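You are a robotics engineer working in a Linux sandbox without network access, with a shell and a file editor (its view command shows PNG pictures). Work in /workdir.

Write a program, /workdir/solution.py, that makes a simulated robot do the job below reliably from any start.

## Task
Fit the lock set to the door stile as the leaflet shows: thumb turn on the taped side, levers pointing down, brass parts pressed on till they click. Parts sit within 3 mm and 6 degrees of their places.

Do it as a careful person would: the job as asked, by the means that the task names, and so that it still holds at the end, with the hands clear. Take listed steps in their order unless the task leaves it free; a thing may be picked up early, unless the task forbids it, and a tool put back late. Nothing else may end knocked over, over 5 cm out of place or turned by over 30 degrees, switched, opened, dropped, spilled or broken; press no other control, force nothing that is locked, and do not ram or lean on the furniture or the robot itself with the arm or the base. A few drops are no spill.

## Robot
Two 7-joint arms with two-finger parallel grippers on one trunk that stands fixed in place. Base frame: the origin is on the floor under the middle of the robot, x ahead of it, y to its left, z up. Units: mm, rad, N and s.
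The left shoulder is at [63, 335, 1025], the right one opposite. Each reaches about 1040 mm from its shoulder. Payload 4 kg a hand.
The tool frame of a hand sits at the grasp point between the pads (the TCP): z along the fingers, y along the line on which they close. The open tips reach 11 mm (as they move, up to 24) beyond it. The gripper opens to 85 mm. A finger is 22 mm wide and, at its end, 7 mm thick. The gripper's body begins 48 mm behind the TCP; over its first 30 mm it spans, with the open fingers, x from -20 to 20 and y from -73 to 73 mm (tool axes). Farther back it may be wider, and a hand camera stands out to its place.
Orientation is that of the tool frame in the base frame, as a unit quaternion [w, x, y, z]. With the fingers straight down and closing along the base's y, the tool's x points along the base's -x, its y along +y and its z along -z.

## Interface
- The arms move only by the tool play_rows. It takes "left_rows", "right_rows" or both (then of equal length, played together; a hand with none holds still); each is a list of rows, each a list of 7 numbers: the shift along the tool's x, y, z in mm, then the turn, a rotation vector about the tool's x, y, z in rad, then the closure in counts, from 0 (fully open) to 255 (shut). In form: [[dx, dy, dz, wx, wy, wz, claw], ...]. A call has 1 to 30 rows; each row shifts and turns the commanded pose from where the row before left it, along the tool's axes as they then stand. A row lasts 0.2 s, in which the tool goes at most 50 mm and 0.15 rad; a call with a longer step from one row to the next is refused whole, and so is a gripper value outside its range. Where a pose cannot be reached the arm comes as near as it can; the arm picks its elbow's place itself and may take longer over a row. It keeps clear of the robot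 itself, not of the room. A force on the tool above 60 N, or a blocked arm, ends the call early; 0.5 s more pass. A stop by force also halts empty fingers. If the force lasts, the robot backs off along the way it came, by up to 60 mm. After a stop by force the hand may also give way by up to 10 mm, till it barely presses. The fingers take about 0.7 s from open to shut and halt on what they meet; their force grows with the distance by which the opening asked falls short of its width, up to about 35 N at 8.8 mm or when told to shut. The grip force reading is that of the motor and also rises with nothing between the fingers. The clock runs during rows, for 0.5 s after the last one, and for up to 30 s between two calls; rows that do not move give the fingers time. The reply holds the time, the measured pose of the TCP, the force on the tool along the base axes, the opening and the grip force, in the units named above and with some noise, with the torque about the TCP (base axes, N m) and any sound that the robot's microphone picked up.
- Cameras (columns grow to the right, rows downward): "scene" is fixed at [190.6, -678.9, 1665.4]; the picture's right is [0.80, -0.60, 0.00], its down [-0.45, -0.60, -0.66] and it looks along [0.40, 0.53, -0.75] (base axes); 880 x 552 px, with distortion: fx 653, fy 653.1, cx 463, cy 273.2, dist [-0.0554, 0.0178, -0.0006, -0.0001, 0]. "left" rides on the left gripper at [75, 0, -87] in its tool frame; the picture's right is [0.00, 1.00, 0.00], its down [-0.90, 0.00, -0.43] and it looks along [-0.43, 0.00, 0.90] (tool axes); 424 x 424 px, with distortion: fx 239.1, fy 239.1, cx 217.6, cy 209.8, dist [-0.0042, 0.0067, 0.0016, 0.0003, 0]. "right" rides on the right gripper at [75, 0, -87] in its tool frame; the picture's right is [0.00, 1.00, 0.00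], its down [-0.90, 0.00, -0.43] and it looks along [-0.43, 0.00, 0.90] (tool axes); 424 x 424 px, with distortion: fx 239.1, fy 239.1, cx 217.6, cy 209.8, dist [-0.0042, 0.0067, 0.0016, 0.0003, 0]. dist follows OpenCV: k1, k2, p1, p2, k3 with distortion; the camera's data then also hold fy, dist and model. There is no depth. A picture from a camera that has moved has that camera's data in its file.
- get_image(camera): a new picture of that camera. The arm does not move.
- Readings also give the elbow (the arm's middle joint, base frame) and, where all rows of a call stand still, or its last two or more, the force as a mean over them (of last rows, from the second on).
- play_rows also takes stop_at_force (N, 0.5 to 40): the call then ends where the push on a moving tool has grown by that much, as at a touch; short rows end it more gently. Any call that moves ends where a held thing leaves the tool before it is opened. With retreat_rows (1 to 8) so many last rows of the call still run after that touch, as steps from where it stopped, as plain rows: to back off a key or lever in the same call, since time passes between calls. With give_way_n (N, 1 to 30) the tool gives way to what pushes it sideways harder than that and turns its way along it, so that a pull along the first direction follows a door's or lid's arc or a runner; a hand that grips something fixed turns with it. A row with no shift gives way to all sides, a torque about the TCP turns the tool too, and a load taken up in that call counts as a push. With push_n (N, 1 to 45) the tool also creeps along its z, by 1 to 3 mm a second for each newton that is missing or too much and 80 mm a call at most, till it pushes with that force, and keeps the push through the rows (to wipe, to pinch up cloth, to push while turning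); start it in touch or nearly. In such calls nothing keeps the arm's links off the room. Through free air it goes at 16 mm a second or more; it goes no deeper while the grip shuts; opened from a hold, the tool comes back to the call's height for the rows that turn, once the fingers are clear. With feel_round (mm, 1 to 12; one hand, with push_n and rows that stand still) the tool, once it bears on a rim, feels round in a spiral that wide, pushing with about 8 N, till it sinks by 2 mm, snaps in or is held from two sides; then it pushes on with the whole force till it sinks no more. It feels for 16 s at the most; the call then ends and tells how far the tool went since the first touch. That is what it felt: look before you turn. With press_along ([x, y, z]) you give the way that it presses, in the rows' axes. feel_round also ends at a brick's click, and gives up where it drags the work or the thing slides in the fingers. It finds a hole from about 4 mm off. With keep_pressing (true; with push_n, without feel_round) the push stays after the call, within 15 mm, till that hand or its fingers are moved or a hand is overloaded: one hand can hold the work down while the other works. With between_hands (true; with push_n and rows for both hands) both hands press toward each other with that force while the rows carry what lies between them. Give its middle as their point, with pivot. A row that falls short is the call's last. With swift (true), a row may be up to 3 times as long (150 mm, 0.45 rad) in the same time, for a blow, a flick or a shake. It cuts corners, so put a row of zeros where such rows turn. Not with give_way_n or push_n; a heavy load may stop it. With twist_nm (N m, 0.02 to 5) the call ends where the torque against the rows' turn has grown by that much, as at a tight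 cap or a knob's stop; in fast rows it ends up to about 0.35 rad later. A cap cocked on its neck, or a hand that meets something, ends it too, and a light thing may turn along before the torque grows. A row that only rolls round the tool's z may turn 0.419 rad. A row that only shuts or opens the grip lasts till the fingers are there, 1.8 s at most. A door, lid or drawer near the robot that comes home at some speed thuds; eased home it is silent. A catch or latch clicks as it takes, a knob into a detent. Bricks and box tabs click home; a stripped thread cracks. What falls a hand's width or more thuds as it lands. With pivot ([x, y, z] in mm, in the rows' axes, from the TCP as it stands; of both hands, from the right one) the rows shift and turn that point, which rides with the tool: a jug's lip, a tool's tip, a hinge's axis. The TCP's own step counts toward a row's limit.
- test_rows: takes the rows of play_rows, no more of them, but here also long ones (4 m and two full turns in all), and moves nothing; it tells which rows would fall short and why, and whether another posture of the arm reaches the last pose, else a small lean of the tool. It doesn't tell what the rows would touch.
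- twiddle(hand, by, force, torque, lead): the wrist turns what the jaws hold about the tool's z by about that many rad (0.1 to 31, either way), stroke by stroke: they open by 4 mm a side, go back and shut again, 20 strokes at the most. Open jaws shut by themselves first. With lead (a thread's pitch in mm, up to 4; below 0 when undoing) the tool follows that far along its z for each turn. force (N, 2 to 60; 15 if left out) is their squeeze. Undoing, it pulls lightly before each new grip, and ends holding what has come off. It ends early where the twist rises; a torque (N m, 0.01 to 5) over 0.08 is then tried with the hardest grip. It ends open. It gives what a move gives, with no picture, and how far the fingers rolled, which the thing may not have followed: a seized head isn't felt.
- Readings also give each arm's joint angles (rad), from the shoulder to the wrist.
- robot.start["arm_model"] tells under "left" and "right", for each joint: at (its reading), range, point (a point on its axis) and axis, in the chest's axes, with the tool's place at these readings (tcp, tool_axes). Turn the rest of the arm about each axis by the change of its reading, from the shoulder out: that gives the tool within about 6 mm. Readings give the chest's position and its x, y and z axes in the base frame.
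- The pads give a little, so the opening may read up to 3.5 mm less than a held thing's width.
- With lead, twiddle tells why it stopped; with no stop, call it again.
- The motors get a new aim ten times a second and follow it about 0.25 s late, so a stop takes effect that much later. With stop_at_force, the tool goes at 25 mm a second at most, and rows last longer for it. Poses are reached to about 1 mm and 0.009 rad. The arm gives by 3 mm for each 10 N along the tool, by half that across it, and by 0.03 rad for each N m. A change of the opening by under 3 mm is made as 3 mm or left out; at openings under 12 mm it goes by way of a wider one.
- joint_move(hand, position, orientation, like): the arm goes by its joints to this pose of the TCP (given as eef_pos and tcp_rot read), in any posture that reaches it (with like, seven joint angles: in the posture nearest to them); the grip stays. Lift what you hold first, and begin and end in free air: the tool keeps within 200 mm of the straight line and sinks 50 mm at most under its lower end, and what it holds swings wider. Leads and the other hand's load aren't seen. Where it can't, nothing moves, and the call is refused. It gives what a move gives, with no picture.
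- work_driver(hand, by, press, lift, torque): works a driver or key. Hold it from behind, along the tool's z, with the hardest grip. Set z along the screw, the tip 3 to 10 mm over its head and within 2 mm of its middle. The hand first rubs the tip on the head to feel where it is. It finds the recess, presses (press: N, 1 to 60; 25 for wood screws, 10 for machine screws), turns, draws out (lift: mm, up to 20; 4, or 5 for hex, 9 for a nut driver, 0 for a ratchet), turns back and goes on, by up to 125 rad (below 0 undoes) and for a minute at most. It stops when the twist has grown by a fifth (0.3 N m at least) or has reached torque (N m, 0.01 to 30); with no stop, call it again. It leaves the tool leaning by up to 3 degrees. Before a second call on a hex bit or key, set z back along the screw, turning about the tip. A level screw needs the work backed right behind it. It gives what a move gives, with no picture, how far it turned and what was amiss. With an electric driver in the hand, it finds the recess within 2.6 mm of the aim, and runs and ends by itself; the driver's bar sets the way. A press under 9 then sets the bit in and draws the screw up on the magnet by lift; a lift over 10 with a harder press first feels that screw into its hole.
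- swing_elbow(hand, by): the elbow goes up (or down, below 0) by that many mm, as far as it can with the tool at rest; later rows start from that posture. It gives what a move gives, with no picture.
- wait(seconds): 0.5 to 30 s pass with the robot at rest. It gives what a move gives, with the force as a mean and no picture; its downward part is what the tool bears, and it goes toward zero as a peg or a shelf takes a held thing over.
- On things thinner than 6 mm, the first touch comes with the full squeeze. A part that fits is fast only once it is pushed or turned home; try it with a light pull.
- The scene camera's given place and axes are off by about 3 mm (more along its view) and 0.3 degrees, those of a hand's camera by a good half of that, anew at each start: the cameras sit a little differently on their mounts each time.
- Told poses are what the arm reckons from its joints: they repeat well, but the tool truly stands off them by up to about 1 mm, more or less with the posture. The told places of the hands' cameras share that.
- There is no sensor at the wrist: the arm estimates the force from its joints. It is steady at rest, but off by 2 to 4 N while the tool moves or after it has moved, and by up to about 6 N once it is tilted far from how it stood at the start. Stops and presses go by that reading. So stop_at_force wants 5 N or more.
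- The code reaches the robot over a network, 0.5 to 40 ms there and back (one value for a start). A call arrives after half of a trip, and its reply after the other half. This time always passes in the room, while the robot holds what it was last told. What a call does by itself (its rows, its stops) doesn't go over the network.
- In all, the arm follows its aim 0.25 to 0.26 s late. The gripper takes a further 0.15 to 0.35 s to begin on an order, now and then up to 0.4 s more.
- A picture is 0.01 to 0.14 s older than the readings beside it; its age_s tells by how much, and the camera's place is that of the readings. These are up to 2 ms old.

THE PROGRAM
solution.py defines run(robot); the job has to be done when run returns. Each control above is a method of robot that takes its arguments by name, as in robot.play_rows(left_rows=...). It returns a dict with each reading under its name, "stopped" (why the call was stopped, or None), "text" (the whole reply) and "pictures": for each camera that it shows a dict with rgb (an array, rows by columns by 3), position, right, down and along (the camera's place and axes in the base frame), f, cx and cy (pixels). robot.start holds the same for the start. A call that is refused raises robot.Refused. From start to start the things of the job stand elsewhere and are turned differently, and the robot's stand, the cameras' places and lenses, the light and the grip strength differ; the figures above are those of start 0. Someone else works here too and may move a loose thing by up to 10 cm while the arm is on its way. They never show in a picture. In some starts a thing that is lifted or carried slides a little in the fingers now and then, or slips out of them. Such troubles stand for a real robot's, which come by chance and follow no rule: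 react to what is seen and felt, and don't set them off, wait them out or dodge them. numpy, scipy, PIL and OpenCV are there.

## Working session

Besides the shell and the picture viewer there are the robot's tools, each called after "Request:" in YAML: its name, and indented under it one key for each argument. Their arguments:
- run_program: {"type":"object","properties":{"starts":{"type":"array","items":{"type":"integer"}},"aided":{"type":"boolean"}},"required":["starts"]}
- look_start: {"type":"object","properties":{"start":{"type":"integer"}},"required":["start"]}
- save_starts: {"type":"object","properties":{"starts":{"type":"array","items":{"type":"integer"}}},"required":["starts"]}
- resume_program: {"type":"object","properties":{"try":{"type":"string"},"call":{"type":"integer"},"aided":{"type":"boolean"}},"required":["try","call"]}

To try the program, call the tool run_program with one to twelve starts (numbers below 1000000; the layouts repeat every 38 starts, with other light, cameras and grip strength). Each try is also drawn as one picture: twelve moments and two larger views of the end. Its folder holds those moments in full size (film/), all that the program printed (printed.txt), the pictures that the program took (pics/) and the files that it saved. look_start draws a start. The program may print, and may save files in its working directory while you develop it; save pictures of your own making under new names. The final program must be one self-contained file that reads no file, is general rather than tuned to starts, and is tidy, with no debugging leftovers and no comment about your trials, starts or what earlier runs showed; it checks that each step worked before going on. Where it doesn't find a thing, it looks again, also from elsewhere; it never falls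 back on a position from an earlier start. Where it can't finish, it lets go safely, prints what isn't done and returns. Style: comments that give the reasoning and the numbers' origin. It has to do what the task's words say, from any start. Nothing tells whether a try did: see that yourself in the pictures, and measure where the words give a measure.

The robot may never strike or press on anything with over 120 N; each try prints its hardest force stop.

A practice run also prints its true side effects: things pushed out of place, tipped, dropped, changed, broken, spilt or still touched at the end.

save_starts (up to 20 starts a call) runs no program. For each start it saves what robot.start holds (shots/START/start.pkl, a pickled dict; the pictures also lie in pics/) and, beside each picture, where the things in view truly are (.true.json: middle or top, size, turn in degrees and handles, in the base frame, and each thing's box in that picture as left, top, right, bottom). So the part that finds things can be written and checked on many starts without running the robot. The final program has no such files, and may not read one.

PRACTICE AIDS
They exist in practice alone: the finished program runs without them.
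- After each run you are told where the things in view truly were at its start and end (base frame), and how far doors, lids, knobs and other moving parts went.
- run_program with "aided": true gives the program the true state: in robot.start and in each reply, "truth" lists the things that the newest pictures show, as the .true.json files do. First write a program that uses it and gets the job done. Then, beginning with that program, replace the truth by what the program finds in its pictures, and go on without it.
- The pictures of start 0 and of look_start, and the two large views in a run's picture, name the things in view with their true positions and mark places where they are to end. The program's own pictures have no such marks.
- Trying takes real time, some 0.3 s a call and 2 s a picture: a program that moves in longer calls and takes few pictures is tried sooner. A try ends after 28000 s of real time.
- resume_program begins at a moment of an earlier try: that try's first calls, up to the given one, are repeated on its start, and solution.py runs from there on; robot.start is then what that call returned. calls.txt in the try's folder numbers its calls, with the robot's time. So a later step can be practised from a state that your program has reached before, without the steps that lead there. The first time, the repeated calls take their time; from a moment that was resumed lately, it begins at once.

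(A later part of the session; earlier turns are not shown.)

```bash
cd /workdir; cut -c1-220 runs/019_start3/log.txt | grep -v sight; ls runs/019_start3
```

```text
   1     8  travel -> left [ 517.  -14. 1152.] q[ 0.5  0.5 -0.   0.8 -0.2  1.6  1. ]
   4    14  travel -> right [ 520. -495. 1156.] q[-0.2  0.4 -0.   1.1  0.3  1.6 -1.4]
   7    15 survey -> [ 520.4 -302.   919.1] [0.  0.  0.1] leaflet [ 686.6 -486.7] lock[608.5 119.3] long spindle[ 553.7 -703.6] short spindle[ 506.2 -740.3] faceplate[ 601.2 -666.9] indicator[ 533.2 -230.1] thumb turn[ 3
   7    15 do ======== lock cpu 17
   7    15  pick 
   7    15   pick -> 1.0 right #11 z[ 0.5  0.3 -0.8]
   8    34   travel -> left [ 380.  390. 1150.] q[ 1.5 -0.2  1.4  1.5  0.2  1.6  2.6]
   9    38   travel -> right [577.  95. 955.] q[ 0.4  0.6 -0.6  1.6  0.8  0.5 -0.7]
  11    39   refresh -> ('pic4', (array([608.2, 120.2, 739.3]), 37), [([607.0, 121.0, 799.0], -53.0, 0)])
  15    44   refresh -> ('pic5', (array([608. , 120. , 739.1]), 37), [([607.0, 121.0, 799.0], -53.0, 0)])
  17    48   creep -> False right at [631.7 137.9 856.2] F[ 0.9 -1.8 -0.4] w21.1
  28    59   grasp -> width 9.9 F[ 0.5 -1.5 -0.1] off [-0.3  0.   0.1] [0.  0.1 0. ]
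  29    60   # right play_rows None stopped in row 5 (right hand): the held thing left the tool; the commanded pose is now the measured one
  29    60  PRINT lock: it slipped out of the fingers
  29    60  recover 
  32    64  find [631.8 136.9 902. ]
  33    74   travel -> right [ 380. -390. 1150.] q[-1.4  0.2 -1.5  1.5  0.2  1.6  2.5]
  34    80   travel -> left [ 598.  171. 1052.] q[ 0.8  0.6  1.1  1.3 -0.8  1.4  1. ]
  36    81  find -> (array([615.8, 124.4]), 0, [([614.0, 125.0, 799.0], -52.0, 0)])
  36    81  pick 
  36    81   pick -> 1.0 right #11 z[ 0.5  0.4 -0.8]
  37    87   travel -> left [ 380.  390. 1150.] q[ 1.5 -0.2  1.5  1.5  0.2  1.6  2.6]
  39    94   travel -> right [585. 100. 956.] q[-1.9 -0.8 -2.1  1.5 -1.2  0.8  0.8]
  41    96   refresh -> ('pic7', (array([616.2, 124. , 741. ]), 38), [([614.0, 125.0, 799.0], -52.0, 0)])
  45   101   refresh -> ('pic8', (array([615.9, 124. , 740.7]), 38), [([614.0, 125.0, 799.0], -52.0, 0)])
  47   105   creep -> False right at [639.6 142.2 857.4] F[ 1.7 -1.  -0.6] w22.0
  58   115   grasp -> width 9.9 F[ 1.3 -1.6  0.4] off [-0.2  0.   1.3] [0.  0.1 0. ]
  62   120   regard -> pic9 w9.9 off [-0.6  0.   1.3] [ 0.1  0.3 -0. ] [0.83, 0.82]
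  62   120  pick -> right w10 #11
  62   120  insert right w10 #11
  63   122   travel -> right [ 550. -302. 1090.] q[-1.9 -0.4 -1.4  1.8 -0.8  0.9  0.7]
  66   124   regard -> pic10 w9.9 off [-0.9 -0.   1.3] [0.  1.5 0. ] [0.7, 0.69]
  66   124   stile_in -> pic10 [ 520.4 -302.   919.1] [0.  0.  0.1] 0.0
  69   126   regard -> pic11 w9.9 off [-1.1  0.   1.5] [ 0.2  1.8 -0.1] [0.68, 0.68]
  69   126   stile_in -> pic11 [ 521.8 -302.1  921. ] [ 0. -0. -0.] 0.62
  75   132   tare -> [ 1.7 -1.3 -5. ] [-0.1 -0.1 89.9] [0.  0.1 0. ] F[0. 0. 0.] w9.9
  76   134   creep -> True [ 0.2 -0.9 76.2] [ 0.1 -0.1  0. ] F[-0.   0.6  1. ] w9.9
  77   135   creep -> True [ 0.3 -0.  71.4] [ 0.1 -0.1  0.2] F[0.1 1.3 1.5] w9.9
  78   139   creep -> True [0.2 0.2 8.3] [0.1 0.2 0. ] F[-2.   0.9 -0.8] w9.9
  79   140   creep -> True [0.1 0.4 5.7] [0.  0.2 0.1] F[-1.9  2.   1.8] w9.9
  80   141   creep -> True [0.  0.3 5.7] [0.  0.3 0.1] F[-3.4  2.2  0.9] w9.9
  81   145    # right play_rows None stopped in row 4 (right hand): it sank and bears again, or is held from two sides; the commanded pose is now the measured one
  81   145    # ["right joints allow a turn about the tool's z of: [4.189, -2.967]", 'the right tool went since the first touch: [-0.6, 0.9, -6.6]', 'stopped in row 4 (right hand): it sank and bears again, or is held fro
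  81   145   press -> 8 {'feel_round': 3} [-0.4  1.1 -1.7] [-0.3 -0.6  0. ] F[-0.   1.5  0.8] w9.9
  82   146   creep -> False [-0.3  1.  -1.8] [-0.3 -0.6 -0.2] F[ 0.2 -0.3  3.3] w9.9
  83   147   press -> 8  [-0.2  1.1 -1.9] [-0.3 -0.8 -0.2] F[-1.1 -1.4  6.9] w9.9
  84   148   relax -> [-0.2  1.5 -1.1] [-0.3 -0.6 -0.1] F[-2.1 -0.7  0.8] w9.9
  86   152  secure 
  89   155    stile_in -> pic12 [ 520.9 -302.3  919.6] [ 0.  -0.   0.2] 0.57
  89   155   sits -> pic12 1.6 0.84 [([521.0, -300.0, 887.0], -90.0, 0)]
  89   155 do ======== long spindle cpu 24
  89   155  pick 
  89   155   pick -> 0.9 right #0 z[ 0.3 -0.4 -0.9]
  90   163   travel -> right [ 483. -610.  887.] q[-1.2  0.7 -1.1  2.   1.5  0.9 -1.7]
  92   164   refresh -> ('pic13', (array([ 553.1, -702.5,  739.9]), 127), [([553.0, -702.0, 764.0], -53.0, 0)])
  96   168   refresh -> ('pic14', (array([ 553.3, -702.9,  740.3]), 127), [([553.0, -702.0, 764.0], -53.0, 0)])
  98   173   creep -> False right at [ 518.8 -657.8  782.5] F[-1.2 -0.7  2.2] w20.0
 109   183   grasp -> width 7.9 F[-0.1 -2.  -1.3] off [-0.3  0.  -0.3] [ 0.  -0.3  0. ]
 113   188   regard -> pic15 w7.9 off [-0.5  0.  -0.8] [ 0.1 -2.1 -0.2] [0.87, 0.84]
 113   188  pick -> right w8 #0
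 113   188  insert right w8 #0
 114   198   travel -> right [ 482. -502.  880.] q[-1.3  1.3 -1.5  1.4  0.7  1.5  1.4]
 117   200   regard -> pic16 w7.9 off [-0.4 -0.  -1.3] [ 0.1 -2.  -0.1] [0.66, 0.73]
 117   200   stile_in -> pic16 [ 520.9 -299.1  918.9] [ 0.  -0.1  0.2] 0.83
 120   202   regard -> pic17 w7.9 off [-0.  -0.1 -1.9] [ 0.  -2.2 -0.1] [0.7, 0.77]
 120   202   stile_in -> pic17 [ 520.8 -299.4  918.9] [ 0.1 -0.1  0.1] 0.75
 128   209   tare -> [ 1.6 -2.   0.9] [ 0.2  0.  87.8] [-0.  -0.1  0.1] F[0. 0. 0.] w7.9
 129   213   creep -> True [ 1.1  0.7 30.3] [ 0.3 -0.1  0. ] F[2.5 3.6 1.3] w7.9
 130   214   creep -> True [ 1.6  0.8 26.9] [ 0.3 -0.1  0.1] F[ 2.3  2.6 -3.4] w7.9
 131   216   creep -> True [ 1.6  0.6 26.8] [ 0.1 -0.1  0. ] F[ 3.6  3.6 -0.3] w7.9
 132   219    # right play_rows None stopped in row 4 (right hand): it sank and bears again, or is held from two sides; the commanded pose is now the measured one
 132   219    # ["right joints allow a turn about the tool's z of: [5.585, -2.269]", 'the right tool went since the first touch: [-0.5, 31.2, 1.6]', 'stopped in row 4 (right hand): it sank and bears again, or is held fro
 132   219   press -> 8 {'feel_round': 3} [ 1.8  0.4 -4.6] [-0.4  1.   0.6] F[-0.3 -0.1  0. ] w7.9
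 133   220   creep -> False [2.3 0.4 4.3] [-0.4  1.1  0.6] F[-0.5  1.  -3.4] w7.9
 136   225  secure 
 138   229   travel -> right [ 482. -462.  864.] q[-1.3  1.6 -1.3  1.2  0.2  1.6  1.8]
 140   230    stile_in -> pic18 [ 521.1 -299.3  919.3] [ 0.1 -0.1 -0.1] 0.74
 140   230   sits -> pic18 -3.7 0.86 [([481.0, -305.0, 863.0], 90.0, 0)]
 140   230   stile_in -> pic18 [ 521.1 -299.3  919.3] [ 0.1 -0.1 -0.1] 0.74
 151   242   tare -> [ 1.9 -0.8  2.1] right at [ 481.8 -392.6  864.4] F[0. 0. 0.] w0.0
 152   243   creep -> False right at [ 482.  -379.   864.3] F[ 0.3 -1.5 -0.3] w0.0
 165   256    stile_in -> pic19 [ 520.9 -299.4  919.3] [ 0.2 -0.1 -0. ] 0.73
 165   256   sits -> pic19 -8.2 0.83 [([481.0, -301.0, 863.0], 90.0, 0)]
 165   256 do ======== short spindle cpu 27
 165   256  pick 
 165   256   pick -> 0.9 right #0 z[ 0.3 -0.4 -0.9]
 168   268   travel -> right [ 445. -658.  886.] q[-1.4  1.2 -1.6  2.1  1.7  1.4 -1.6]
 170   269   refresh -> ('pic20', (array([ 505.8, -738.3,  740. ]), 128), [([506.0, -738.0, 763.0], -53.0, 0)])
 174   274   refresh -> ('pic21', (array([ 505.8, -738.5,  739.9]), 127), [([506.0, -738.0, 763.0], -53.0, 0)])
 176   278   creep -> False right at [ 480.9 -705.6  781.3] F[-0.7 -1.3 -4.3] w18.0
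 179   281   grasp -> width 5.9 F[ 1.1 -1.9 -2.1] off [ 0.2  0.  -0.2] [0.  0.1 0. ]
 183   286   regard -> pic22 w5.9 off [-0.5  0.1 -1.3] [ 0.1  3.5 -0.3] [0.83, 0.82]
 183   286  pick -> right w6 #0
 183   286  insert right w6 #0
 184   295   travel -> right [ 560. -469.  880.] q[-1.   1.3 -1.5  1.3  0.8  1.5  1.3]
 187   297   regard -> pic23 w5.9 off [-0.8  0.  -1.8] [-0.1  4.9 -0.4] [0.61, 0.59]
 187   297   stile_in -> pic23 [ 520.8 -299.5  918.5] [ 0.  -0.   0.1] 0.72
 190   299   regard -> pic24 w5.9 off [-1.6 -0.  -2.5] [-0.2  5.6 -0.5] [0.85, 0.86]
 190   299   stile_in -> pic24 [ 520.7 -299.5  918.4] [ 0.  -0.1  0.1] 0.63
 200   308   tare -> [ 0.9 -0.3 -0.6] [ 0.   0.2 72.1] [ 0.3 -0.1  0.2] F[0. 0. 0.] w5.9
 201   310   creep -> True [-0.2 -0.1 66.6] [0.1 0.3 0.1] F[1.4 0.5 0.8] w5.9
 202   311   creep -> True [-0.1 -0.2 66.6] [0.1 0.3 0.1] F[1.3 0.8 0.4] w5.9
 203   322    # right play_rows None stopped in row 4 (right hand): it sank and bears again, or is held from two sides; the commanded pose is now the measured one
 203   322    # ["right joints allow a turn about the tool's z of: [5.411, -2.094]", 'the right tool went since the first touch: [3.8, 10.5, 1.7]', 'stopped in row 4 (right hand): it sank and bears again, or is held from
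 203   322   press -> 8 {'feel_round': 3} [ 1.3 -4.6 56.3] [-0.5  1.4  1. ] F[0.7 0.2 1.7] w5.9
 204   323   creep -> True [ 1.4 -4.8 56.1] [-0.8  1.8  1. ] F[ 0.2 -0.2  1. ] w5.9
 205   338    # ["right joints allow a turn about the tool's z of: [5.411, -2.269]", 'the right tool went since the first touch: [0.6, 48.2, -4.8]']
 205   338   press -> 8 {'feel_round': 3} [-8.5 -6.2 10.5] [-1.2  9.9  2.4] F[2.4 0.  8.3] w5.9
 206   339   creep -> False [-8.5 -6.  10.5] [-0.6  9.7  2.7] F[1.1 0.1 3.9] w5.9
 209   343  secure 
 211   347   travel -> right [ 560. -446.  864.] q[-1.1  1.6 -1.3  0.9  0.2  1.6  1.8]
 213   348    stile_in -> pic25 [ 521.1 -298.8  918.8] [ 0.1 -0.1 -0. ] 0.77
 213   348   sits -> pic25 None 0.0 [([535.0, -380.0, 743.0], 76.0, 0)]
 213   348  find [ 559.4 -302.   862.1]
 214   351   travel -> right [ 559. -418. 1056.] q[-0.8  0.7 -1.   1.1  0.3  1.6  1.5]
 216   352  find -> (array([ 537.2, -379.9]), 1, [([535.0, -380.0, 743.0], 76.0, 0)])
 216   352  pick 
 216   352   pick -> 1.9 right #4 z[ 0.1  0.3 -0.9]
 217   356   travel -> right [ 519. -453.  881.] q[-1.   0.8 -1.   1.6  0.4  1.   1.4]
 219   357   refresh -> ('pic27', (array([ 536.4, -380.4,  740. ]), 76), [([535.0, -380.0, 743.0], 76.0, 0)])
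 223   362   refresh -> ('pic28', (array([ 536.9, -377.8,  739.7]), 77), [([535.0, -380.0, 743.0], 76.0, 0)])
 225   366   creep -> False right at [ 528.9 -411.   787. ] F[ 0.  -0.8  1.8] w18.5
 228   369  PRINT short spindle: the fingers shut to 0 mm, not to 6
 228   369  recover 
 230   372  pick 
 230   372   pick -> 0.9 right #0 z[ 0.1  0.5 -0.9]
 232   375   travel -> right [ 513. -476.  885.] q[-1.2  1.  -1.   1.5  0.3  1.1  1.5]
 234   376   refresh -> ('pic29', (array([ 536.3, -380.5,  740. ]), 76), [([535.0, -380.0, 743.0], 76.0, 0)])
 234   376  pick -> -
 234   376  pick 
 234   376   pick -> 2.1 right #6 z[ 0.1  0.5 -0.9]
 235   378   travel -> right [ 513. -474.  872.] q[-1.2  1.  -1.   1.6  0.3  1.   1.5]
 237   379   refresh -> ('pic30', (array([ 536.3, -380.5,  740.1]), 76), [([535.0, -380.0, 743.0], 76.0, 0)])
 241   384   refresh -> ('pic31', (array([ 536.2, -380.1,  740.2]), 77), [([535.0, -380.0, 743.0], 76.0, 0)])
 243   389   creep -> False right at [ 528.4 -415.9  767.4] F[ 1.3 -0.8  0.5] w18.5
 254   399   grasp -> width 5.9 F[ 0.6 -0.1  1.7] off [0.2 0.  0. ] [0.  0.5 0. ]
 258   404   regard -> pic32 w5.9 off [-0.6  0.  -1. ] [ 0.1  1.1 -0.1] [0.81, 0.82]
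 258   404  pick -> right w6 #6
 258   404  insert right w6 #6
 259   405   travel -> right [ 560. -464.  886.] q[-1.   1.  -1.   1.3  0.3  1.3  1.7]
 262   407   regard -> pic33 w5.9 off [-0.7  0.  -1. ] [ 0.1  1.2 -0. ] [0.72, 0.59]
 262   407   stile_in -> pic33 [ 520.5 -299.7  918.4] [ 0.  -0.1  0. ] 0.67
 265   409   regard -> pic34 w5.9 off [-0.6  0.  -1. ] [ 0.1  1.3 -0. ] [0.87, 0.9]
 265   409   stile_in -> pic34 [ 520.5 -300.   918.5] [ 0.2 -0.1  0. ] 0.63
 275   418   tare -> [1.3 0.1 0.2] [ 0.2 -0.2 71.8] [-0.3  0.1  0. ] F[0. 0. 0.] w5.9
 276   420   creep -> True [-0.2 -0.  66.6] [-0.3  0.2 -0.1] F[0.5 0.5 0.1] w5.9
 277   423   creep -> False [ 0.7  0.3 15.5] [ 0.1  0.6 -0. ] F[2.5 2.6 3.2] w5.9
 280   428  secure 
 282   431   travel -> right [ 560. -446.  864.] q[-1.   1.5 -1.   0.9 -0.1  1.6  2. ]
 284   432    stile_in -> pic35 [ 521.2 -299.1  918.8] [ 0.1 -0.1 -0. ] 0.73
 284   432   sits -> pic35 14.4 0.81 [([559.0, -314.0, 863.0], 90.0, 0)]
 284   432   stile_in -> pic35 [ 521.2 -299.1  918.8] [ 0.1 -0.1 -0. ] 0.73
 295   444   tare -> [ 0.3 -1.4  1.8] right at [ 560.  -385.1  864.2] F[0. 0. 0.] w0.0
 296   446   creep -> False right at [ 560.7 -363.3  863.6] F[1.1 1.2 0.6] w0.0
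 309   458    stile_in -> pic36 [ 521.2 -299.3  918.6] [ 0.1 -0.1 -0. ] 0.74
 309   458   sits -> pic36 -1.1 0.71 [([559.0, -300.0, 863.0], 90.0, 0)]
 309   458 do ======== faceplate cpu 40
 309   458  pick 
 309   458   pick -> 0.3 right #1 z[-0.  0. -1.]
 310   462   travel -> right [ 575. -633.  900.] q[-1.   1.1 -1.2  1.1  0.9  1.5  2.2]
 312   463   refresh -> ('pic37', (array([ 601.4, -665.2,  739.4]), 127), [([601.0, -666.0, 761.0], 37.0, 0)])
 316   467   refresh -> ('pic38', (array([ 601.2, -665.1,  738.5]), 127), [([601.0, -666.0, 761.0], 37.0, 0)])
 318   472   creep -> False right at [ 575.9 -631.4  779.3] F[-0.2  0.9 -1.4] w36.1
 321   475   grasp -> width 24.0 F[-0.1 -0.6  0.3] off [-0.1  0.  -0.1] [ 0.  -0.1  0. ]
 325   479   regard -> pic39 w24.0 off [-0.3 -0.   0.6] [ 0.1 -0.1 -0. ] [0.7, 0.67]
 325   479  pick -> right w24 #1
 325   479  insert right w24 #1
 326   488   travel -> right [ 563. -302. 1018.] q[-0.5  0.7 -1.   1.3  0.5  1.5 -0.5]
 329   490   regard -> pic40 w24.0 off [0.1 0.  0.5] [ 0.  -0.5 -0. ] [0.78, 0.78]
 329   490   stile_in -> pic40 [ 521.  -300.4  918. ] [-0.   0.  -0.1] 0.75
 332   492   regard -> pic41 w24.0 off [0.1 0.  0.1] [ 0.1 -0.1 -0. ] [0.72, 0.72]
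 332   492   stile_in -> pic41 [ 520.7 -300.8  918.9] [0.  0.1 0. ] 0.78
 342   501   tare -> [-0.2 -0.9 -1.3] [-0.1 -0.5 24.7] [-0.1 -0.2  0.3] F[0. 0. 0.] w24.0
 343   503   creep -> True [ 0.5  0.2 19. ] [-0.2 -0.2  0.3] F[ 0.8 -0.8 -0.5] w24.0
 344   504   creep -> False [ 0.1 -0.1  7.3] [-0.1 -0.2  0.3] F[1.1 0.3 0.2] w24.0
 347   508  secure 
 349   510   travel -> right [ 515. -302. 1023.] q[-0.6  0.6 -1.   1.4  0.5  1.4 -0.5]
 351   511    stile_in -> pic42 [ 521.2 -301.1  919.1] [0.  0.  0.1] 0.66
 351   511   sits -> pic42 0.5 0.83 [([520.0, -300.0, 920.0], -90.0, 0)]
 351   511   stile_in -> pic42 [ 521.2 -301.1  919.1] [0.  0.  0.1] 0.66
 362   523   tare -> [-0.1 -1.3 -0.1] right at [ 516.2 -301.   959.4] F[0. 0. 0.] w0.0
 363   524   creep -> False right at [ 516.4 -300.6  944. ] F[-0.8  1.2  6.4] w0.0
 364   526    # right play_rows snap None
 364   526   press -> 20  right at [ 516.5 -300.9  943. ] F[-2.6 -0.7 20.2] w0.0
 365   527   relax -> right at [ 516.1 -300.8  943.2] F[-0.5  1.   2.2] w0.0
 369   531    stile_in -> pic43 [ 521.  -300.8  918.9] [-0.  0.  0.] 0.68
 369   531   sits -> pic43 0.3 0.83 [([520.0, -300.0, 919.0], -90.0, 0)]
 369   531 do ======== indicator cpu 43
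 369   531  pick 
 369   531   pick -> 1.5 left #7 z[ 0.  -0.4 -0.9]
 370   543   travel -> right [ 380. -390. 1150.] q[-1.4  0.2 -1.5  1.5  0.2  1.6  2.5]
 371   556   travel -> left [ 533. -180.  887.] q[ 1.   1.   0.8  1.1 -1.1  1.2 -1.7]
 373   557   refresh -> ('pic44', (array([ 531.6, -225. ,  740.2]), 10), [([531.0, -228.0, 750.0], -169.0, 0)])
< truncated lines 194-266 >
....] q[-1.1  1.3 -0.4  1.4 -0.7  1.6  0.8]
 504   773   back_up 
 506   783    travel -> left [ 481. -142.  864.] q[ 0.7  1.1  0.4  1.8 -2.   1.5 -0.4]
 508   784    stile_in -> pic60 [ 520.8 -299.6  918.3] [ 0.   0.  -0.2] 0.53
 519   797    tare -> [-0.8 -1.1 -2.8] left at [ 481.7 -206.5  863.7] F[0. 0. 0.] w0.0
 520   798    creep -> False left at [ 481.5 -219.6  863.9] F[ 0.2  0.9 -0.5] w0.0
 532   808   regard -> pic61 w48.8 off [ 1.5 -0.1  0.3] [-0.6 -0.9 -0.1] [0.66, 0.66]
 532   808   stile_in -> pic61 [ 520.7 -299.5  917.8] [ 0.  0. -0.] 0.57
 535   810   regard -> pic62 w48.8 off [ 1.5 -0.1  0.5] [-1.  -1.2 -0.2] [0.59, 0.66]
 535   810   stile_in -> pic62 [ 520.7 -299.5  917.9] [ 0.   0.1 -0. ] 0.64
 545   820   tare -> [ 1.3 -0.1  1.2] [ 0.  -0.2 37. ] [-0.2  0.1  0.1] F[0. 0. 0.] w48.8
 546   822   creep -> True [-0.5  0.1  3.2] [ 0.1 -0.  -0.1] F[ 0.1 -1.6  2.2] w48.8
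 547   823   creep -> True [-0.5  0.2  3.1] [ 0.1 -0.  -0.1] F[ 1.2 -1.4  1.7] w48.8
 548   830    # right play_rows None stopped in row 4 (right hand): it sank and bears again, or is held from two sides; the commanded pose is now the measured one
 548   830    # ["right joints allow a turn about the tool's z of: [4.189, -3.491]", 'the right tool went since the first touch: [-0.1, 0.1, 0.5]', 'stopped in row 4 (right hand): it sank and bears again, or is held from
 548   830   press -> 8 {'feel_round': 3} [-0.1  0.   2.8] [ 0.6  0.1 -0.2] F[-0.3 -1.2  1.7] w48.8
 549   831   creep -> True [-0.2  0.1  2.7] [ 0.6  0.1 -0.2] F[-0.2 -0.9  2.3] w48.8
 550   832   press -> 18  [-0.4  0.3  2.4] [ 0.8  0.7 -0.3] F[ 0.3 -1.1 17.6] w48.8
 551   834    # right play_rows snap None
 551   834   press -> 26  [-1.   0.1  1.2] [ 0.7  1.2 -0.2] F[ 2.6 -4.4 24.6] w48.8
 553   836   relax -> [-0.8 -0.   1.2] [ 0.9  0.4 -0.2] F[-3.1 -1.2  2.1] w48.8
 555   839  secure 
 558   841    stile_in -> pic63 [ 520.7 -299.2  917.7] [0.  0.  0.1] 0.71
 558   841   sits -> pic63 -1.4 0.69 [([481.0, -327.0, 863.0], 0.0, 90), ([367.0, -375.0, 745.0], -72.0, 0)]
 558   841 do ======== left rose cpu 58
 558   841  pick 
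 558   841   pick -> 4.9 left #6 z[ 0.4 -0.1 -0.9]
 559   849   travel -> right [ 380. -390. 1150.] q[-1.4  0.2 -1.5  1.5  0.2  1.6  2.5]
 561   853  PRINT left rose: the left arm finds no clear way to [ 321. -367.  875.]
 561   853  recover 
 563   856  pick 
 563   856   pick -> 4.9 left #9 z[ 0.4 -0.1 -0.9]
 564   857  PRINT left rose: the left arm finds no clear way to [ 321. -367.  875.]
 564   857  recover 
 565   859  pick 
 565   859   pick -> 4.9 left #7 z[ 0.4 -0.1 -0.9]
 569   871   travel -> left [ 321. -367.  875.] q[1.5 1.1 0.4 0.6 0.  1.3 2. ]
 571   872   refresh -> ('pic64', (array([ 364.9, -374.9,  739.9]), 20), [([481.0, -327.0, 863.0], 0.0, 90), ([367.0, -375.0, 745.0], -72.0, 0)])
 571   872  pick -> -
 571   872  pick 
 571   872   pick -> 15.8 right #6 z[-0.1  0.4 -0.9]
 574   885   travel -> left [ 380.  390. 1150.] q[ 1.5 -0.2  1.4  1.5  0.2  1.6  2.6]
 576   888   travel -> right [ 382. -421.  876.] q[-1.2  0.8 -1.1  1.9  0.4  1.1  1.9]
 578   889   refresh -> ('pic65', (array([ 367.3, -374.7,  739.4]), 10), [([481.0, -327.0, 863.0], 0.0, 90), ([367.0, -375.0, 745.0], -72.0, 0)])
 582   893   refresh -> ('pic66', (array([ 367.1, -374.7,  739.9]), 23), [([481.0, -327.0, 863.0], 0.0, 90), ([367.0, -375.0, 745.0], -72.0, 0)])
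 584   898   creep -> False right at [ 367.7 -376.8  764.8] F[-1.7 -1.7 -1. ] w62.7
 587   901   grasp -> width 49.9 F[-1.  -1.4  0.3] off [-0.2  0.  -0.2] [ 0.  -0.1  0. ]
 591   906   regard -> pic67 w49.9 off [-0.3 -0.   0.7] [-0.  -1.3 -0. ] [0.75, 0.75]
 591   906  pick -> right w50 #6
 591   906  set_down 
 591   906   pick -> 0.9 left #2 z[-0.2 -0.1 -1. ]
 593   911   travel -> right [350. -22. 876.] q[-0.1  0.8 -1.   1.8  0.4  0.9  1.4]
 595   912   regard -> pic68 w49.5 off [-1.  -0.   2.4] [ 0.2 -1.6  0.1] [0.78, 0.78]
 597   915   creep -> False right at [316.9  11.1 766.5] F[-2.1 -1.7 -1.4] w48.8
 599   918  pick 
 599   918   pick -> 0.9 left #2 z[-0.2 -0.1 -1. ]
 600   923   travel -> right [ 380. -390. 1150.] q[-1.4  0.2 -1.5  1.5  0.2  1.6  2.5]
 601   926   travel -> left [337.  26. 882.] q[ 1.1  0.5  0.6  1.8 -0.6  1.   2.4]
 603   926   refresh -> ('pic69', (array([314.8,  12.8, 739.2]), 44), [([481.0, -327.0, 863.0], 0.0, 90), ([315.0, 14.0, 745.0], -59.0, 0)])
 607   931   refresh -> ('pic70', (array([314.7,  13.2, 739.7]), 49), [([481.0, -327.0, 863.0], 0.0, 90), ([315.0, 14.0, 745.0], -59.0, 0)])
 609   935   creep -> False left at [316.3  14.  763.6] F[-0.6  2.1  2.1] w62.7
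 620   946   grasp -> width 50.4 F[-0.6  0.3 -2.1] off [-0.5  0.  -0.4] [0.  0.3 0. ]
 624   950   regard -> pic71 w50.4 off [-2.   0.   0.7] [0.3 1.5 0.1] [0.56, 0.59]
 624   950  pick -> left w50 #2
 624   950  insert left w50 #2
 625   959   travel -> left [ 482. -163.  862.] q[ 0.5  1.2 -0.   1.9 -2.2  1.5  1.3]
 625   959   back_up 
 627   965    travel -> right [ 482. -462.  864.] q[-1.3  1.6 -1.3  1.2  0.2  1.6  1.8]
 629   966    stile_in -> pic72 [ 521.  -299.2  919.2] [ 0.2 -0.1 -0. ] 0.79
 636   974    tare -> [ 0.7 -0.7  1.9] right at [ 482.1 -392.5  863.9] F[0. 0. 0.] w0.0
 637   975    creep -> False right at [ 481.9 -379.3  863.9] F[0.9 0.  0. ] w0.0
 645   981   regard -> pic73 w50.4 off [-1.5 -0.1 -1. ] [0.5 3.4 0.2] [0.5, 0.57]
 645   981   stile_in -> pic73 [ 522.  -299.8  919.1] [-0.  -0.   0.1] 0.57
 648   983   regard -> pic74 w50.4 off [-1.4 -0.1 -1.7] [0.7 4.5 0.3] [0.48, 0.53]
 648   983   stile_in -> pic74 [ 522.  -299.7  919.2] [-0.  -0.   0.1] 0.53
 658   992   tare -> [-0.1 -0.8 -2.5] [-0.5  0.2 36.5] [ 0.  -0.1  0.2] F[0. 0. 0.] w50.4
 659   995   creep -> True [ 1.  -0.4  2. ] [-0.  -0.2  0.3] F[ 2.6 -0.9  2. ] w50.4
 660   996   press -> 18  [ 1.  -0.5  1.6] [-0.2 -0.3  0.4] F[ 8.7  0.1 18. ] w50.4
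 661   998    # left play_rows snap None
 661   998   press -> 26  [ 0.7 -0.2 -0.8] [-0.4 -0.4  0.6] F[11.5  0.8 26.1] w50.4
 662   999   relax -> [ 0.7 -0.2 -0.8] [-0.4 -0.3  0.5] F[ 2.5 -3.6  0.4] w50.4
 664  1002  secure 
 667  1004    stile_in -> pic75 [ 522.  -299.8  919.3] [0.  0.  0.2] 0.53
 667  1004   sits -> pic75 -1.0 0.62 [([481.0, -327.0, 863.0], 0.0, 90), ([481.0, -273.0, 863.0], -180.0, 90)]
 667  1004 do ======== right lever cpu 76
 667  1004  pick 
 667  1004   pick -> 5.8 left #6 z[-0.  0. -1.]
 669  1012   travel -> right [ 380. -390. 1150.] q[-1.4  0.2 -1.5  1.5  0.2  1.6  2.5]
 672  1020   travel -> left [ 503. -114.  885.] q[ 0.8  0.9 -0.   1.   0.   1.3  2.5]
 674  1021   refresh -> ('pic76', (array([ 513.2, -136.7,  739.4]), -9), [([513.0, -137.0, 749.0], 170.0, 90), ([374.0, -511.0, 749.0], 149.0, 90)])
 678  1026   refresh -> ('pic77', (array([ 513.1, -137. ,  739.4]), -10), [([513.0, -137.0, 749.0], 170.0, 90), ([374.0, -511.0, 749.0], 149.0, 90)])
 680  1030   creep -> False left at [ 501.6 -115.6  764.7] F[-0.1  2.6  3.2] w30.8
 689  1039   grasp -> width 18.7 F[-0.3  0.7 -0.3] off [-0.1  0.  -0.1] [0. 0. 0.]
 693  1043   regard -> pic78 w18.7 off [-0.8 -0.   0.6] [ 0.  -0.2 -0.2] [0.63, 0.63]
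 693  1043  pick -> left w19 #6
 693  1043  hand_over 
 693  1043    REFUSED it found no way there; nothing moved
 694  1046    # left joint_move thud, thud stopped (left hand): the held thing left the tool; the commanded pose is now the measured one
 694  1046  PRINT right lever: it slipped out of the fingers
 694  1046  recover 
 697  1049  find [484.7 -89.3 914.9]
 698  1052   travel -> left [ 485.  -42. 1052.] q[ 0.6  0.5  0.   1.2 -0.3  1.3  1. ]
 700  1053  find -> (array([390.6,  29.6]), 1, [([390.0, 36.0, 749.0], -134.0, 90), ([374.0, -511.0, 749.0], 149.0, 90)])
 700  1053  pick 
 700  1053   pick -> 5.8 left #78 z[-0.  0. -1.]
 702  1066   travel -> left [394.   6. 886.] q[ 0.8  0.5  0.   1.7 -0.   0.9 -1.6]
 704  1067   refresh -> ('pic80', (array([391.7,  38.3, 739.3]), 46), [([390.0, 36.0, 749.0], -134.0, 90), ([374.0, -511.0, 749.0], 149.0, 90)])
 708  1072   refresh -> ('pic81', (array([392. ,  37.7, 739. ]), 46), [([390.0, 36.0, 749.0], -134.0, 90), ([374.0, -511.0, 749.0], 149.0, 90)])
 710  1077   creep -> False left at [395.5  12.9 764.8] F[-0.8  1.2  3.4] w30.4
 721  1087   grasp -> width 18.7 F[-1.3  0.3 -1. ] off [-0.1  0.   0.4] [0.  0.2 0. ]
 725  1091   regard -> pic82 w18.7 off [-2.1 -0.   0.8] [ 0.  -0.3 -0.1] [0.78, 0.78]
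 725  1091  pick -> left w19 #78
 725  1091  hand_over 
 726  1098   travel -> left [ 430.    0. 1060.] q[ 0.3  0.3 -0.   1.8 -0.9  1.   0.5]
 728  1110   travel -> right [ 486.  -78. 1113.] q[-0.7  0.8 -1.5  1.5  0.2  1.  -0.6]
 730  1110   regard -> pic83 w18.7 off [-2.1  0.   0.6] [-0.  -0.4 -0.1] [0.8, 0.8]
 735  1117   creep -> False right at [ 486.1  -21.6 1057.2] F[0.7 0.  0.2] w31.2
 746  1128   grasp -> width 18.7 F[-0.5 -0.5  4.2] off [0.5 0.  0.3] [ 0.  -0.1  0. ]
 749  1137   travel -> left [ 380.  390. 1150.] q[ 1.5 -0.2  1.5  1.5  0.2  1.6  2.6]
 749  1137  insert right w19 #3
 751  1146   travel -> right [ 482. -465.  861.] q[-1.3  1.6 -1.3  1.2  0.2  1.6  1.8]
 751  1146   back_up 
 754  1158    travel -> left [ 481. -142.  864.] q[ 0.7  1.1  0.4  1.8 -2.   1.5 -0.4]
 756  1159    stile_in -> pic85 [ 520.5 -299.7  918.6] [0. 0. 0.] 0.56
 761  1165    tare -> [-0.3 -1.1 -3.5] left at [ 481.4 -206.2  864.4] F[0. 0. 0.] w0.0
 762  1166    creep -> False left at [ 481.5 -219.5  864.1] F[0.2 0.  1.6] w0.0
 766  1168   regard -> pic86 w18.7 off [-0.6 -0.1  1. ] [-0.1  1.9 -0.3] [0.61, 0.58]
 766  1168   stile_in -> pic86 [ 521.3 -299.3  919.2] [ 0.2 -0.  -0.1] 0.82
 769  1171   regard -> pic87 w18.7 off [-0.5 -0.   0.5] [ 0.   2.  -0.3] [0.79, 0.79]
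 769  1171   stile_in -> pic87 [ 521.2 -299.4  919.2] [ 0.3 -0.  -0.1] 0.83
 771  1173   tare -> [ 0.1 -0.7 -0.5] [ 0.1  0.1 28.1] [-0. -0. -0.] F[0. 0. 0.] w18.7
 772  1175   creep -> True [-0.6  0.6  1.1] [-0.   0.2 -0. ] F[1.7 1.8 1.7] w18.7
 773  1176   press -> 18  [-0.7  0.4  0.4] [-0.   0.4 -0. ] F[ 0.5  4.4 17.4] w18.7
 774  1178    # right play_rows snap None
 774  1178   press -> 26  [-0.8  0.8 -0.5] [-0.2  0.4  0. ] F[ 1.3  7.5 25.9] w18.7
 776  1180   relax -> [-0.8  0.8 -0.5] [-0.1  0.4  0.1] F[1.  2.8 1.8] w18.7
 778  1183  secure 
 781  1186    stile_in -> pic88 [ 521.  -299.4  919.1] [ 0.2 -0.1 -0.1] 0.8
 781  1186   sits -> pic88 -0.3 0.63 [([481.0, -361.0, 818.0], 173.0, 90), ([374.0, -511.0, 749.0], 149.0, 90)]
 781  1186 do ======== left lever cpu 86
 781  1186  pick 
 781  1186   pick -> 6.8 right #79 z[ 0.  0. -1.]
 784  1200   travel -> left [ 380.  390. 1150.] q[ 1.5 -0.2  1.4  1.5  0.2  1.6  2.6]
 785  1203   travel -> right [ 352. -519.  886.] q[-1.4  1.1 -1.7  2.   1.1  1.5  2. ]
 787  1204   refresh -> ('pic89', (array([ 373.6, -510.5,  739. ]), -31), [([481.0, -361.0, 818.0], 173.0, 90), ([374.0, -511.0, 749.0], 149.0, 90)])
 791  1209   refresh -> ('pic90', (array([ 374.1, -510. ,  738.9]), -31), [([481.0, -361.0, 818.0], 173.0, 90), ([374.0, -511.0, 749.0], 149.0, 90)])
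 793  1213   creep -> False right at [ 350.7 -518.5  764.6] F[ 0.2 -0.7  1.2] w30.8
 804  1223   grasp -> width 18.7 F[ 0.3 -1.2  0.8] off [ 0.5  0.  -0.1] [ 0.  -0.1  0. ]
 808  1228   regard -> pic91 w18.7 off [ 0.3 -0.1  0.6] [-0.  -0.3  0.1] [0.72, 0.72]
 808  1228  pick -> right w19 #79
 808  1228  hand_over 
 810  1236   travel -> right [ 430.    0. 1060.] q[-2.2 -0.4 -2.2  1.8 -1.2  1.4  0.1]
 812  1240   travel -> left [ 373.   78. 1115.] q[ 2.1 -0.7  1.2  1.9  0.2  0.9  2.3]
 814  1241   regard -> pic92 w18.7 off [ 0.4 -0.1  0.1] [-0.  -0.2  0.1] [0.75, 0.75]
 819  1248   creep -> False left at [ 372.9   21.5 1057.5] F[0.2 0.7 3.4] w30.4
 823  1252   grasp -> width 18.7 F[ 0.1 -0.3 -1.3] off [-0.3  0.  -0.2] [0.  0.1 0. ]
 826  1262   travel -> right [ 380. -390. 1150.] q[-1.4  0.3 -1.5  1.5  0.3  1.6  2.5]
 826  1262  insert left w19 #3
 828  1270    # left joint_move None stopped (left hand): the held thing left the tool; the commanded pose is now the measured one
 828  1270  PRINT left lever: it slipped out of the fingers
 828  1270  recover 
 830  1272  find [ 442.  -155.6  885.8]
 831  1278   travel -> left [ 442. -108. 1052.] q[ 1.1  0.6  0.6  1.2 -0.6  1.3  1.1]
 833  1278  find -> (array([ 460.3, -217.1]), 0, [([481.0, -361.0, 818.0], 173.0, 90), ([459.0, -215.0, 749.0], 115.0, 90)])
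 833  1278  pick 
 833  1278   pick -> 7.0 right #15 z[ 0.2 -0.4 -0.9]
 834  1286   travel -> left [ 380.  390. 1150.] q[ 1.5 -0.2  1.4  1.5  0.2  1.6  2.6]
 836  1299   travel -> right [ 449. -150.  879.] q[-1.8 -0.8 -2.   1.8 -0.4  0.9 -1.3]
 838  1300   refresh -> ('pic95', (array([ 460.6, -216.9,  740.1]), -65), [([481.0, -361.0, 818.0], 173.0, 90), ([459.0, -215.0, 749.0], 115.0, 90)])
 842  1306   refresh -> ('pic96', (array([ 460.1, -217.1,  740. ]), -64), [([481.0, -361.0, 818.0], 173.0, 90), ([459.0, -215.0, 749.0], 115.0, 90)])
 844  1310   creep -> False right at [ 469.2 -192.6  767.8] F[-0.6  0.1 -1.1] w31.2
 855  1320   grasp -> width 18.7 F[-1.5 -0.7 -1.9] off [-0.3  0.   0.1] [ 0.  -0.3  0. ]
 859  1325   regard -> pic97 w18.7 off [-0.7 -0.1 -0.7] [ 0.2 -0.6  0. ] [0.77, 0.77]
 859  1325  pick -> right w19 #15
 859  1325  hand_over 
 861  1331   travel -> right [ 430.    0. 1060.] q[-0.6  1.  -1.8  1.8  0.7  0.8 -1. ]
 863  1340   travel -> left [ 477.   98. 1093.] q[ 0.6  0.4  0.8  1.7 -1.1  1.5  0.1]
 865  1341   regard -> pic98 w18.7 off [-0.4 -0.1 -1. ] [ 0.2 -0.9  0.1] [0.77, 0.77]
 870  1348   creep -> False left at [ 478.2   38.  1039.8] F[0.6 1.8 2.9] w30.8
 878  1355   grasp -> width 18.7 F[ 1.3 -0.6 -1.4] off [ 0.2  0.  -0.1] [ 0. -0.  0.]
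 881  1369   travel -> right [ 380. -390. 1150.] q[-1.4  0.2 -1.5  1.5  0.2  1.6  2.5]
 881  1369  insert left w19 #3
 882  1377   travel -> left [ 481. -140.  861.] q[ 0.6  1.1  0.4  1.8 -2.   1.5  2.7]
 885  1379   regard -> pic100 w18.7 off [-1.3 -0.1  0.3] [-0.1 -0.4 -0.3] [0.67, 0.68]
 885  1379   stile_in -> pic100 [ 520.9 -300.8  920.9] [-0.1  0.1  0.3] 0.66
 888  1381   regard -> pic101 w18.7 off [-1.4 -0.1  0.5] [-0.1 -0.5 -0.4] [0.67, 0.67]
 888  1381   stile_in -> pic101 [ 520.9 -300.5  921. ] [-0.2  0.1  0.2] 0.68
 896  1388   tare -> [ 0.4 -1.8 -3.6] [-0.4  0.2 28. ] [0. 0. 0.] F[0. 0. 0.] w18.7
 897  1391   creep -> True [-1.6 -0.7  0.6] [-0.1  0.5  0.1] F[ 0.  -2.7  2.2] w18.7
 898  1392   press -> 18  [-2.   0.1  0.3] [-0.1  0.3  0. ] F[ 0.2 -7.9 19. ] w18.7
 899  1394    # left play_rows snap None
 899  1394   press -> 26  [-2.  -0.7 -0.6] [-0.1  0.3  0.1] F[  0.8 -11.8  25.7] w18.7
 901  1396   relax -> [-2.  -0.8 -0.6] [-0.1  0.3  0.1] F[-0.8 -3.1 -1.4] w18.7
 903  1399  secure 
 906  1401    stile_in -> pic102 [ 521.1 -300.7  921. ] [-0.1  0.1  0.4] 0.66
 906  1401   sits -> pic102 0.2 0.57 [([481.0, -361.0, 818.0], 173.0, 90), ([481.0, -239.0, 818.0], -178.0, 90)]
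 908  1409 travel -> left [ 380.  390. 1150.] q[ 1.5 -0.2  1.5  1.5  0.2  1.6  2.6]
 908  1409 PRINT The lock set is fitted.
calls.txt
film
film.png
log.txt
pics
printed.txt
solution.py
views.pkl
```

```bash
cd /workdir; cut -c1-200 runs/019_start3/log.txt | grep -v sight | sed -n 193,268p
```

```text
 373   557   refresh -> ('pic44', (array([ 531.6, -225. ,  740.2]), 10), [([531.0, -228.0, 750.0], -169.0, 0)])
 377   561   refresh -> ('pic45', (array([ 532.1, -223.7,  740.7]), 10), [([531.0, -228.0, 750.0], -169.0, 0)])
 379   566   creep -> False left at [ 532.6 -219.8  776.3] F[0.1 0.6 0.4] w36.1
 389   576   grasp -> width 24.9 F[ 0.2  1.8 -0.1] off [-0.   0.   0.3] [ 0.  -0.2  0. ]
 393   580   regard -> pic46 w24.9 off [-2.  -0.   0.1] [-0.   1.5  0. ] [0.44, 0.46]
 393   580  pick -> left w24 #7
 393   580  insert left w24 #7
 393   580    REFUSED it found no way there; nothing moved
 395   593   travel -> left [ 559. -169.  868.] q[ 0.6  1.   0.4  1.5 -1.8  1.2  2.4]
 395   593   back_up 
 396   598    travel -> right [ 560. -446.  864.] q[-1.1  1.6 -1.3  0.9  0.2  1.6  1.8]
 398   599    stile_in -> pic47 [ 521.4 -299.   918.7] [ 0.2 -0.1  0. ] 0.78
 401   603    tare -> [ 0.3 -2.2  1.5] right at [ 560.7 -385.7  863.7] F[0. 0. 0.] w0.0
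 402   605    creep -> False right at [ 560.1 -363.4  863.5] F[ 0.   0.2 -1.2] w0.0
 414   615   regard -> pic48 w24.4 off [-3.1 -0.   1.1] [ 0.2  2.3 -0.1] [0.48, 0.49]
 414   615   stile_in -> pic48 [ 521.4 -300.3  921.1] [-0.1  0.1  0.1] 0.67
 417   617   regard -> pic49 w24.4 off [-3.3 -0.   1.5] [ 0.2  2.7 -0.1] [0.51, 0.5]
 417   617   stile_in -> pic49 [ 521.3 -300.1  921.2] [-0.2  0.1  0.1] 0.66
 427   626   tare -> [ 0.7 -0.2 -4. ] [ 0.1  0.1 19.9] [-0.3 -0.1  0. ] F[0. 0. 0.] w24.4
 428   628   creep -> True [-0.9  0.2  9.4] [-0.3 -0.1  0. ] F[ 0.7 -0.8  0.2] w24.4
 429   629   creep -> True [-0.4  0.2  8.7] [-0.3 -0.  -0.1] F[ 0.3 -1.3 -1. ] w24.4
 430   646    # ["left joints allow a turn about the tool's z of: [0.873, -5.236]", 'the left tool went since the first touch: [-0.1, -0.5, 1.0]']
 430   646   press -> 8 {'feel_round': 3} [ 0.6 -0.5  2.1] [-0.5  1.7 -1.2] F[ 5.  -6.8  7.3] w24.4
 431   648   creep -> True [ 0.7 -0.6  2.3] [-0.7  1.8 -1.2] F[ 1.7 -4.6  2. ] w24.4
 432   649    # left play_rows snap None
 432   649   press -> 18  [ 0.4 -1.4  0.6] [-0.6  2.  -1.3] F[  7.3 -12.4  17.4] w24.4
 433   650   relax -> [ 0.4 -1.4  0.7] [-0.6  2.  -1.3] F[ 3.4 -5.4  2.5] w24.4
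 435   654  secure 
 438   656    stile_in -> pic50 [ 521.1 -300.3  921.2] [-0.1  0.1  0.1] 0.7
 438   656   sits -> pic50 -1.9 0.47 [([559.0, -267.0, 863.0], 0.0, 90)]
 438   656 do ======== thumb turn cpu 49
 438   656  pick 
 438   656   pick -> 0.8 right #3 z[-0.1 -0.2 -1. ]
 439   663   travel -> left [ 380.  390. 1150.] q[ 1.5 -0.2  1.4  1.5  0.2  1.6  2.6]
 442   670   travel -> right [ 360. -621.  905.] q[-1.4  0.9 -1.4  1.9  1.1  1.4  0.8]
 444   671   refresh -> ('pic51', (array([ 348.9, -643.6,  740. ]), 60), [([347.0, -645.0, 758.0], -118.0, 0)])
 448   676   refresh -> ('pic52', (array([ 349.3, -642.8,  740.4]), 62), [([347.0, -645.0, 758.0], -118.0, 0)])
 450   681   creep -> False right at [ 350.1 -641.5  787.5] F[-0.7  0.3 -2. ] w19.1
 453   684   grasp -> width 7.9 F[-0.2 -2.   0.1] off [0.3 0.  0. ] [ 0. -0.  0.]
 457   689   regard -> pic53 w7.9 off [ 1.5  0.  -0.7] [ 0.2 -1.1 -0.1] [0.62, 0.58]
 457   689  pick -> right w8 #3
 457   689  insert right w8 #3
 458   693   travel -> right [ 560. -446.  862.] q[-1.1  1.7 -1.3  0.9  0.1  1.7  1.9]
 461   695   regard -> pic54 w7.9 off [ 1.5  0.1 -0.4] [ 0.2 -1.  -0.1] [0.5, 0.48]
 461   695   stile_in -> pic54 [ 521.2 -299.1  919.1] [ 0.2 -0.  -0. ] 0.77
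 464   697   regard -> pic55 w7.9 off [ 1.7  0.  -1. ] [ 0.1 -1.1 -0.1] [0.51, 0.5]
 464   697   stile_in -> pic55 [ 521.1 -299.1  919. ] [ 0.2 -0.  -0.1] 0.77
 474   706   tare -> [ 0.3 -0.2  2. ] [ 0.1  0.2 19.9] [ 0.4 -0.1  0. ] F[0. 0. 0.] w7.9
 475   708   creep -> True [-0.4  0.8  9.6] [ 0.2 -0.  -0. ] F[ 0.  -0.1  2.4] w7.9
 476   709   creep -> True [-0.6  0.3  9.5] [ 0.2 -0.  -0. ] F[-0.6 -0.1  2.4] w7.9
 477   714    # right play_rows None stopped in row 4 (right hand): it sank and bears again, or is held from two sides; the commanded pose is now the measured one
 477   714    # ["right joints allow a turn about the tool's z of: [5.585, -1.745]", 'the right tool went since the first touch: [-0.1, 5.4, 4.3]', 'stopped in row 4 (right hand): it sank and bears ag
 477   714   press -> 8 {'feel_round': 3} [3.  0.8 4.2] [0.3 0.8 0. ] F[-1.  -0.6  1.1] w7.9
 478   715   creep -> True [3.  0.7 4.2] [0.3 0.8 0. ] F[-0.3 -0.2  0.7] w7.9
 479   732    # ["right joints allow a turn about the tool's z of: [5.585, -1.745]", 'the right tool went since the first touch: [0.4, 0.1, 0.3]']
 479   732   press -> 8 {'feel_round': 3} [2.4 0.5 4. ] [ 0.4  1.9 -1.9] F[4.1 0.5 8.6] w7.9
 480   734    # right play_rows snap stopped in row 2 (right hand): the force on the tool changed by as much as was asked; the commanded pose now lies on the row's line, as far along as the tool got
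 480   734   creep -> True [2.3 0.8 2.7] [ 0.4  2.  -1. ] F[1.8 1.4 0.8] w7.9
 480   734   relax -> [2.3 0.8 2.7] [ 0.4  2.  -1. ] F[1.8 1.4 0.8] w7.9
 482   737  secure 
 485   739    stile_in -> pic56 [ 521.1 -299.   918.6] [ 0.2 -0.1 -0. ] 0.8
 485   739   sits -> pic56 0.9 0.48 [([559.0, -341.0, 863.0], 180.0, 90)]
 485   739 do ======== right rose cpu 52
 485   739  pick 
 485   739   pick -> 0.7 right #2 z[-0.2 -0.  -1. ]
 487   746   travel -> right [ 597. -443.  882.] q[-0.6  1.1 -1.2  1.1  0.9  1.7  2.8]
 489   747   refresh -> ('pic57', (array([ 569.3, -443.6,  739.8]), -7), [([570.0, -444.0, 745.0], -134.0, 0), ([367.0, -375.0, 745.0], -72.0, 0)])
 493   752   refresh -> ('pic58', (array([ 569.3, -443.6,  739.9]), -13), [([570.0, -444.0, 745.0], -134.0, 0), ([367.0, -375.0, 745.0], -72.0, 0)])
 495   756   creep -> False right at [ 570.3 -443.2  763.6] F[ 0.3 -0.6 -1.6] w62.0
 498   760   grasp -> width 48.8 F[ 0.5 -0.7  0.3] off [-0.   0.  -0.2] [0. 0. 0.]
 502   764   regard -> pic59 w48.8 off [ 1.3 -0.   0.6] [-0.2 -1.  -0. ] [0.66, 0.66]
 502   764  pick -> right w50 #2
 502   764  insert right w50 #2
 504   773   travel -> right [ 479. -441.  863.] q[-1.1  1.3 -0.4  1.4 -0.7  1.6  0.8]
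 504   773   back_up 
 506   783    travel -> left [ 481. -142.  864.] q[ 0.7  1.1  0.4  1.8 -2.   1.5 -0.4]
```

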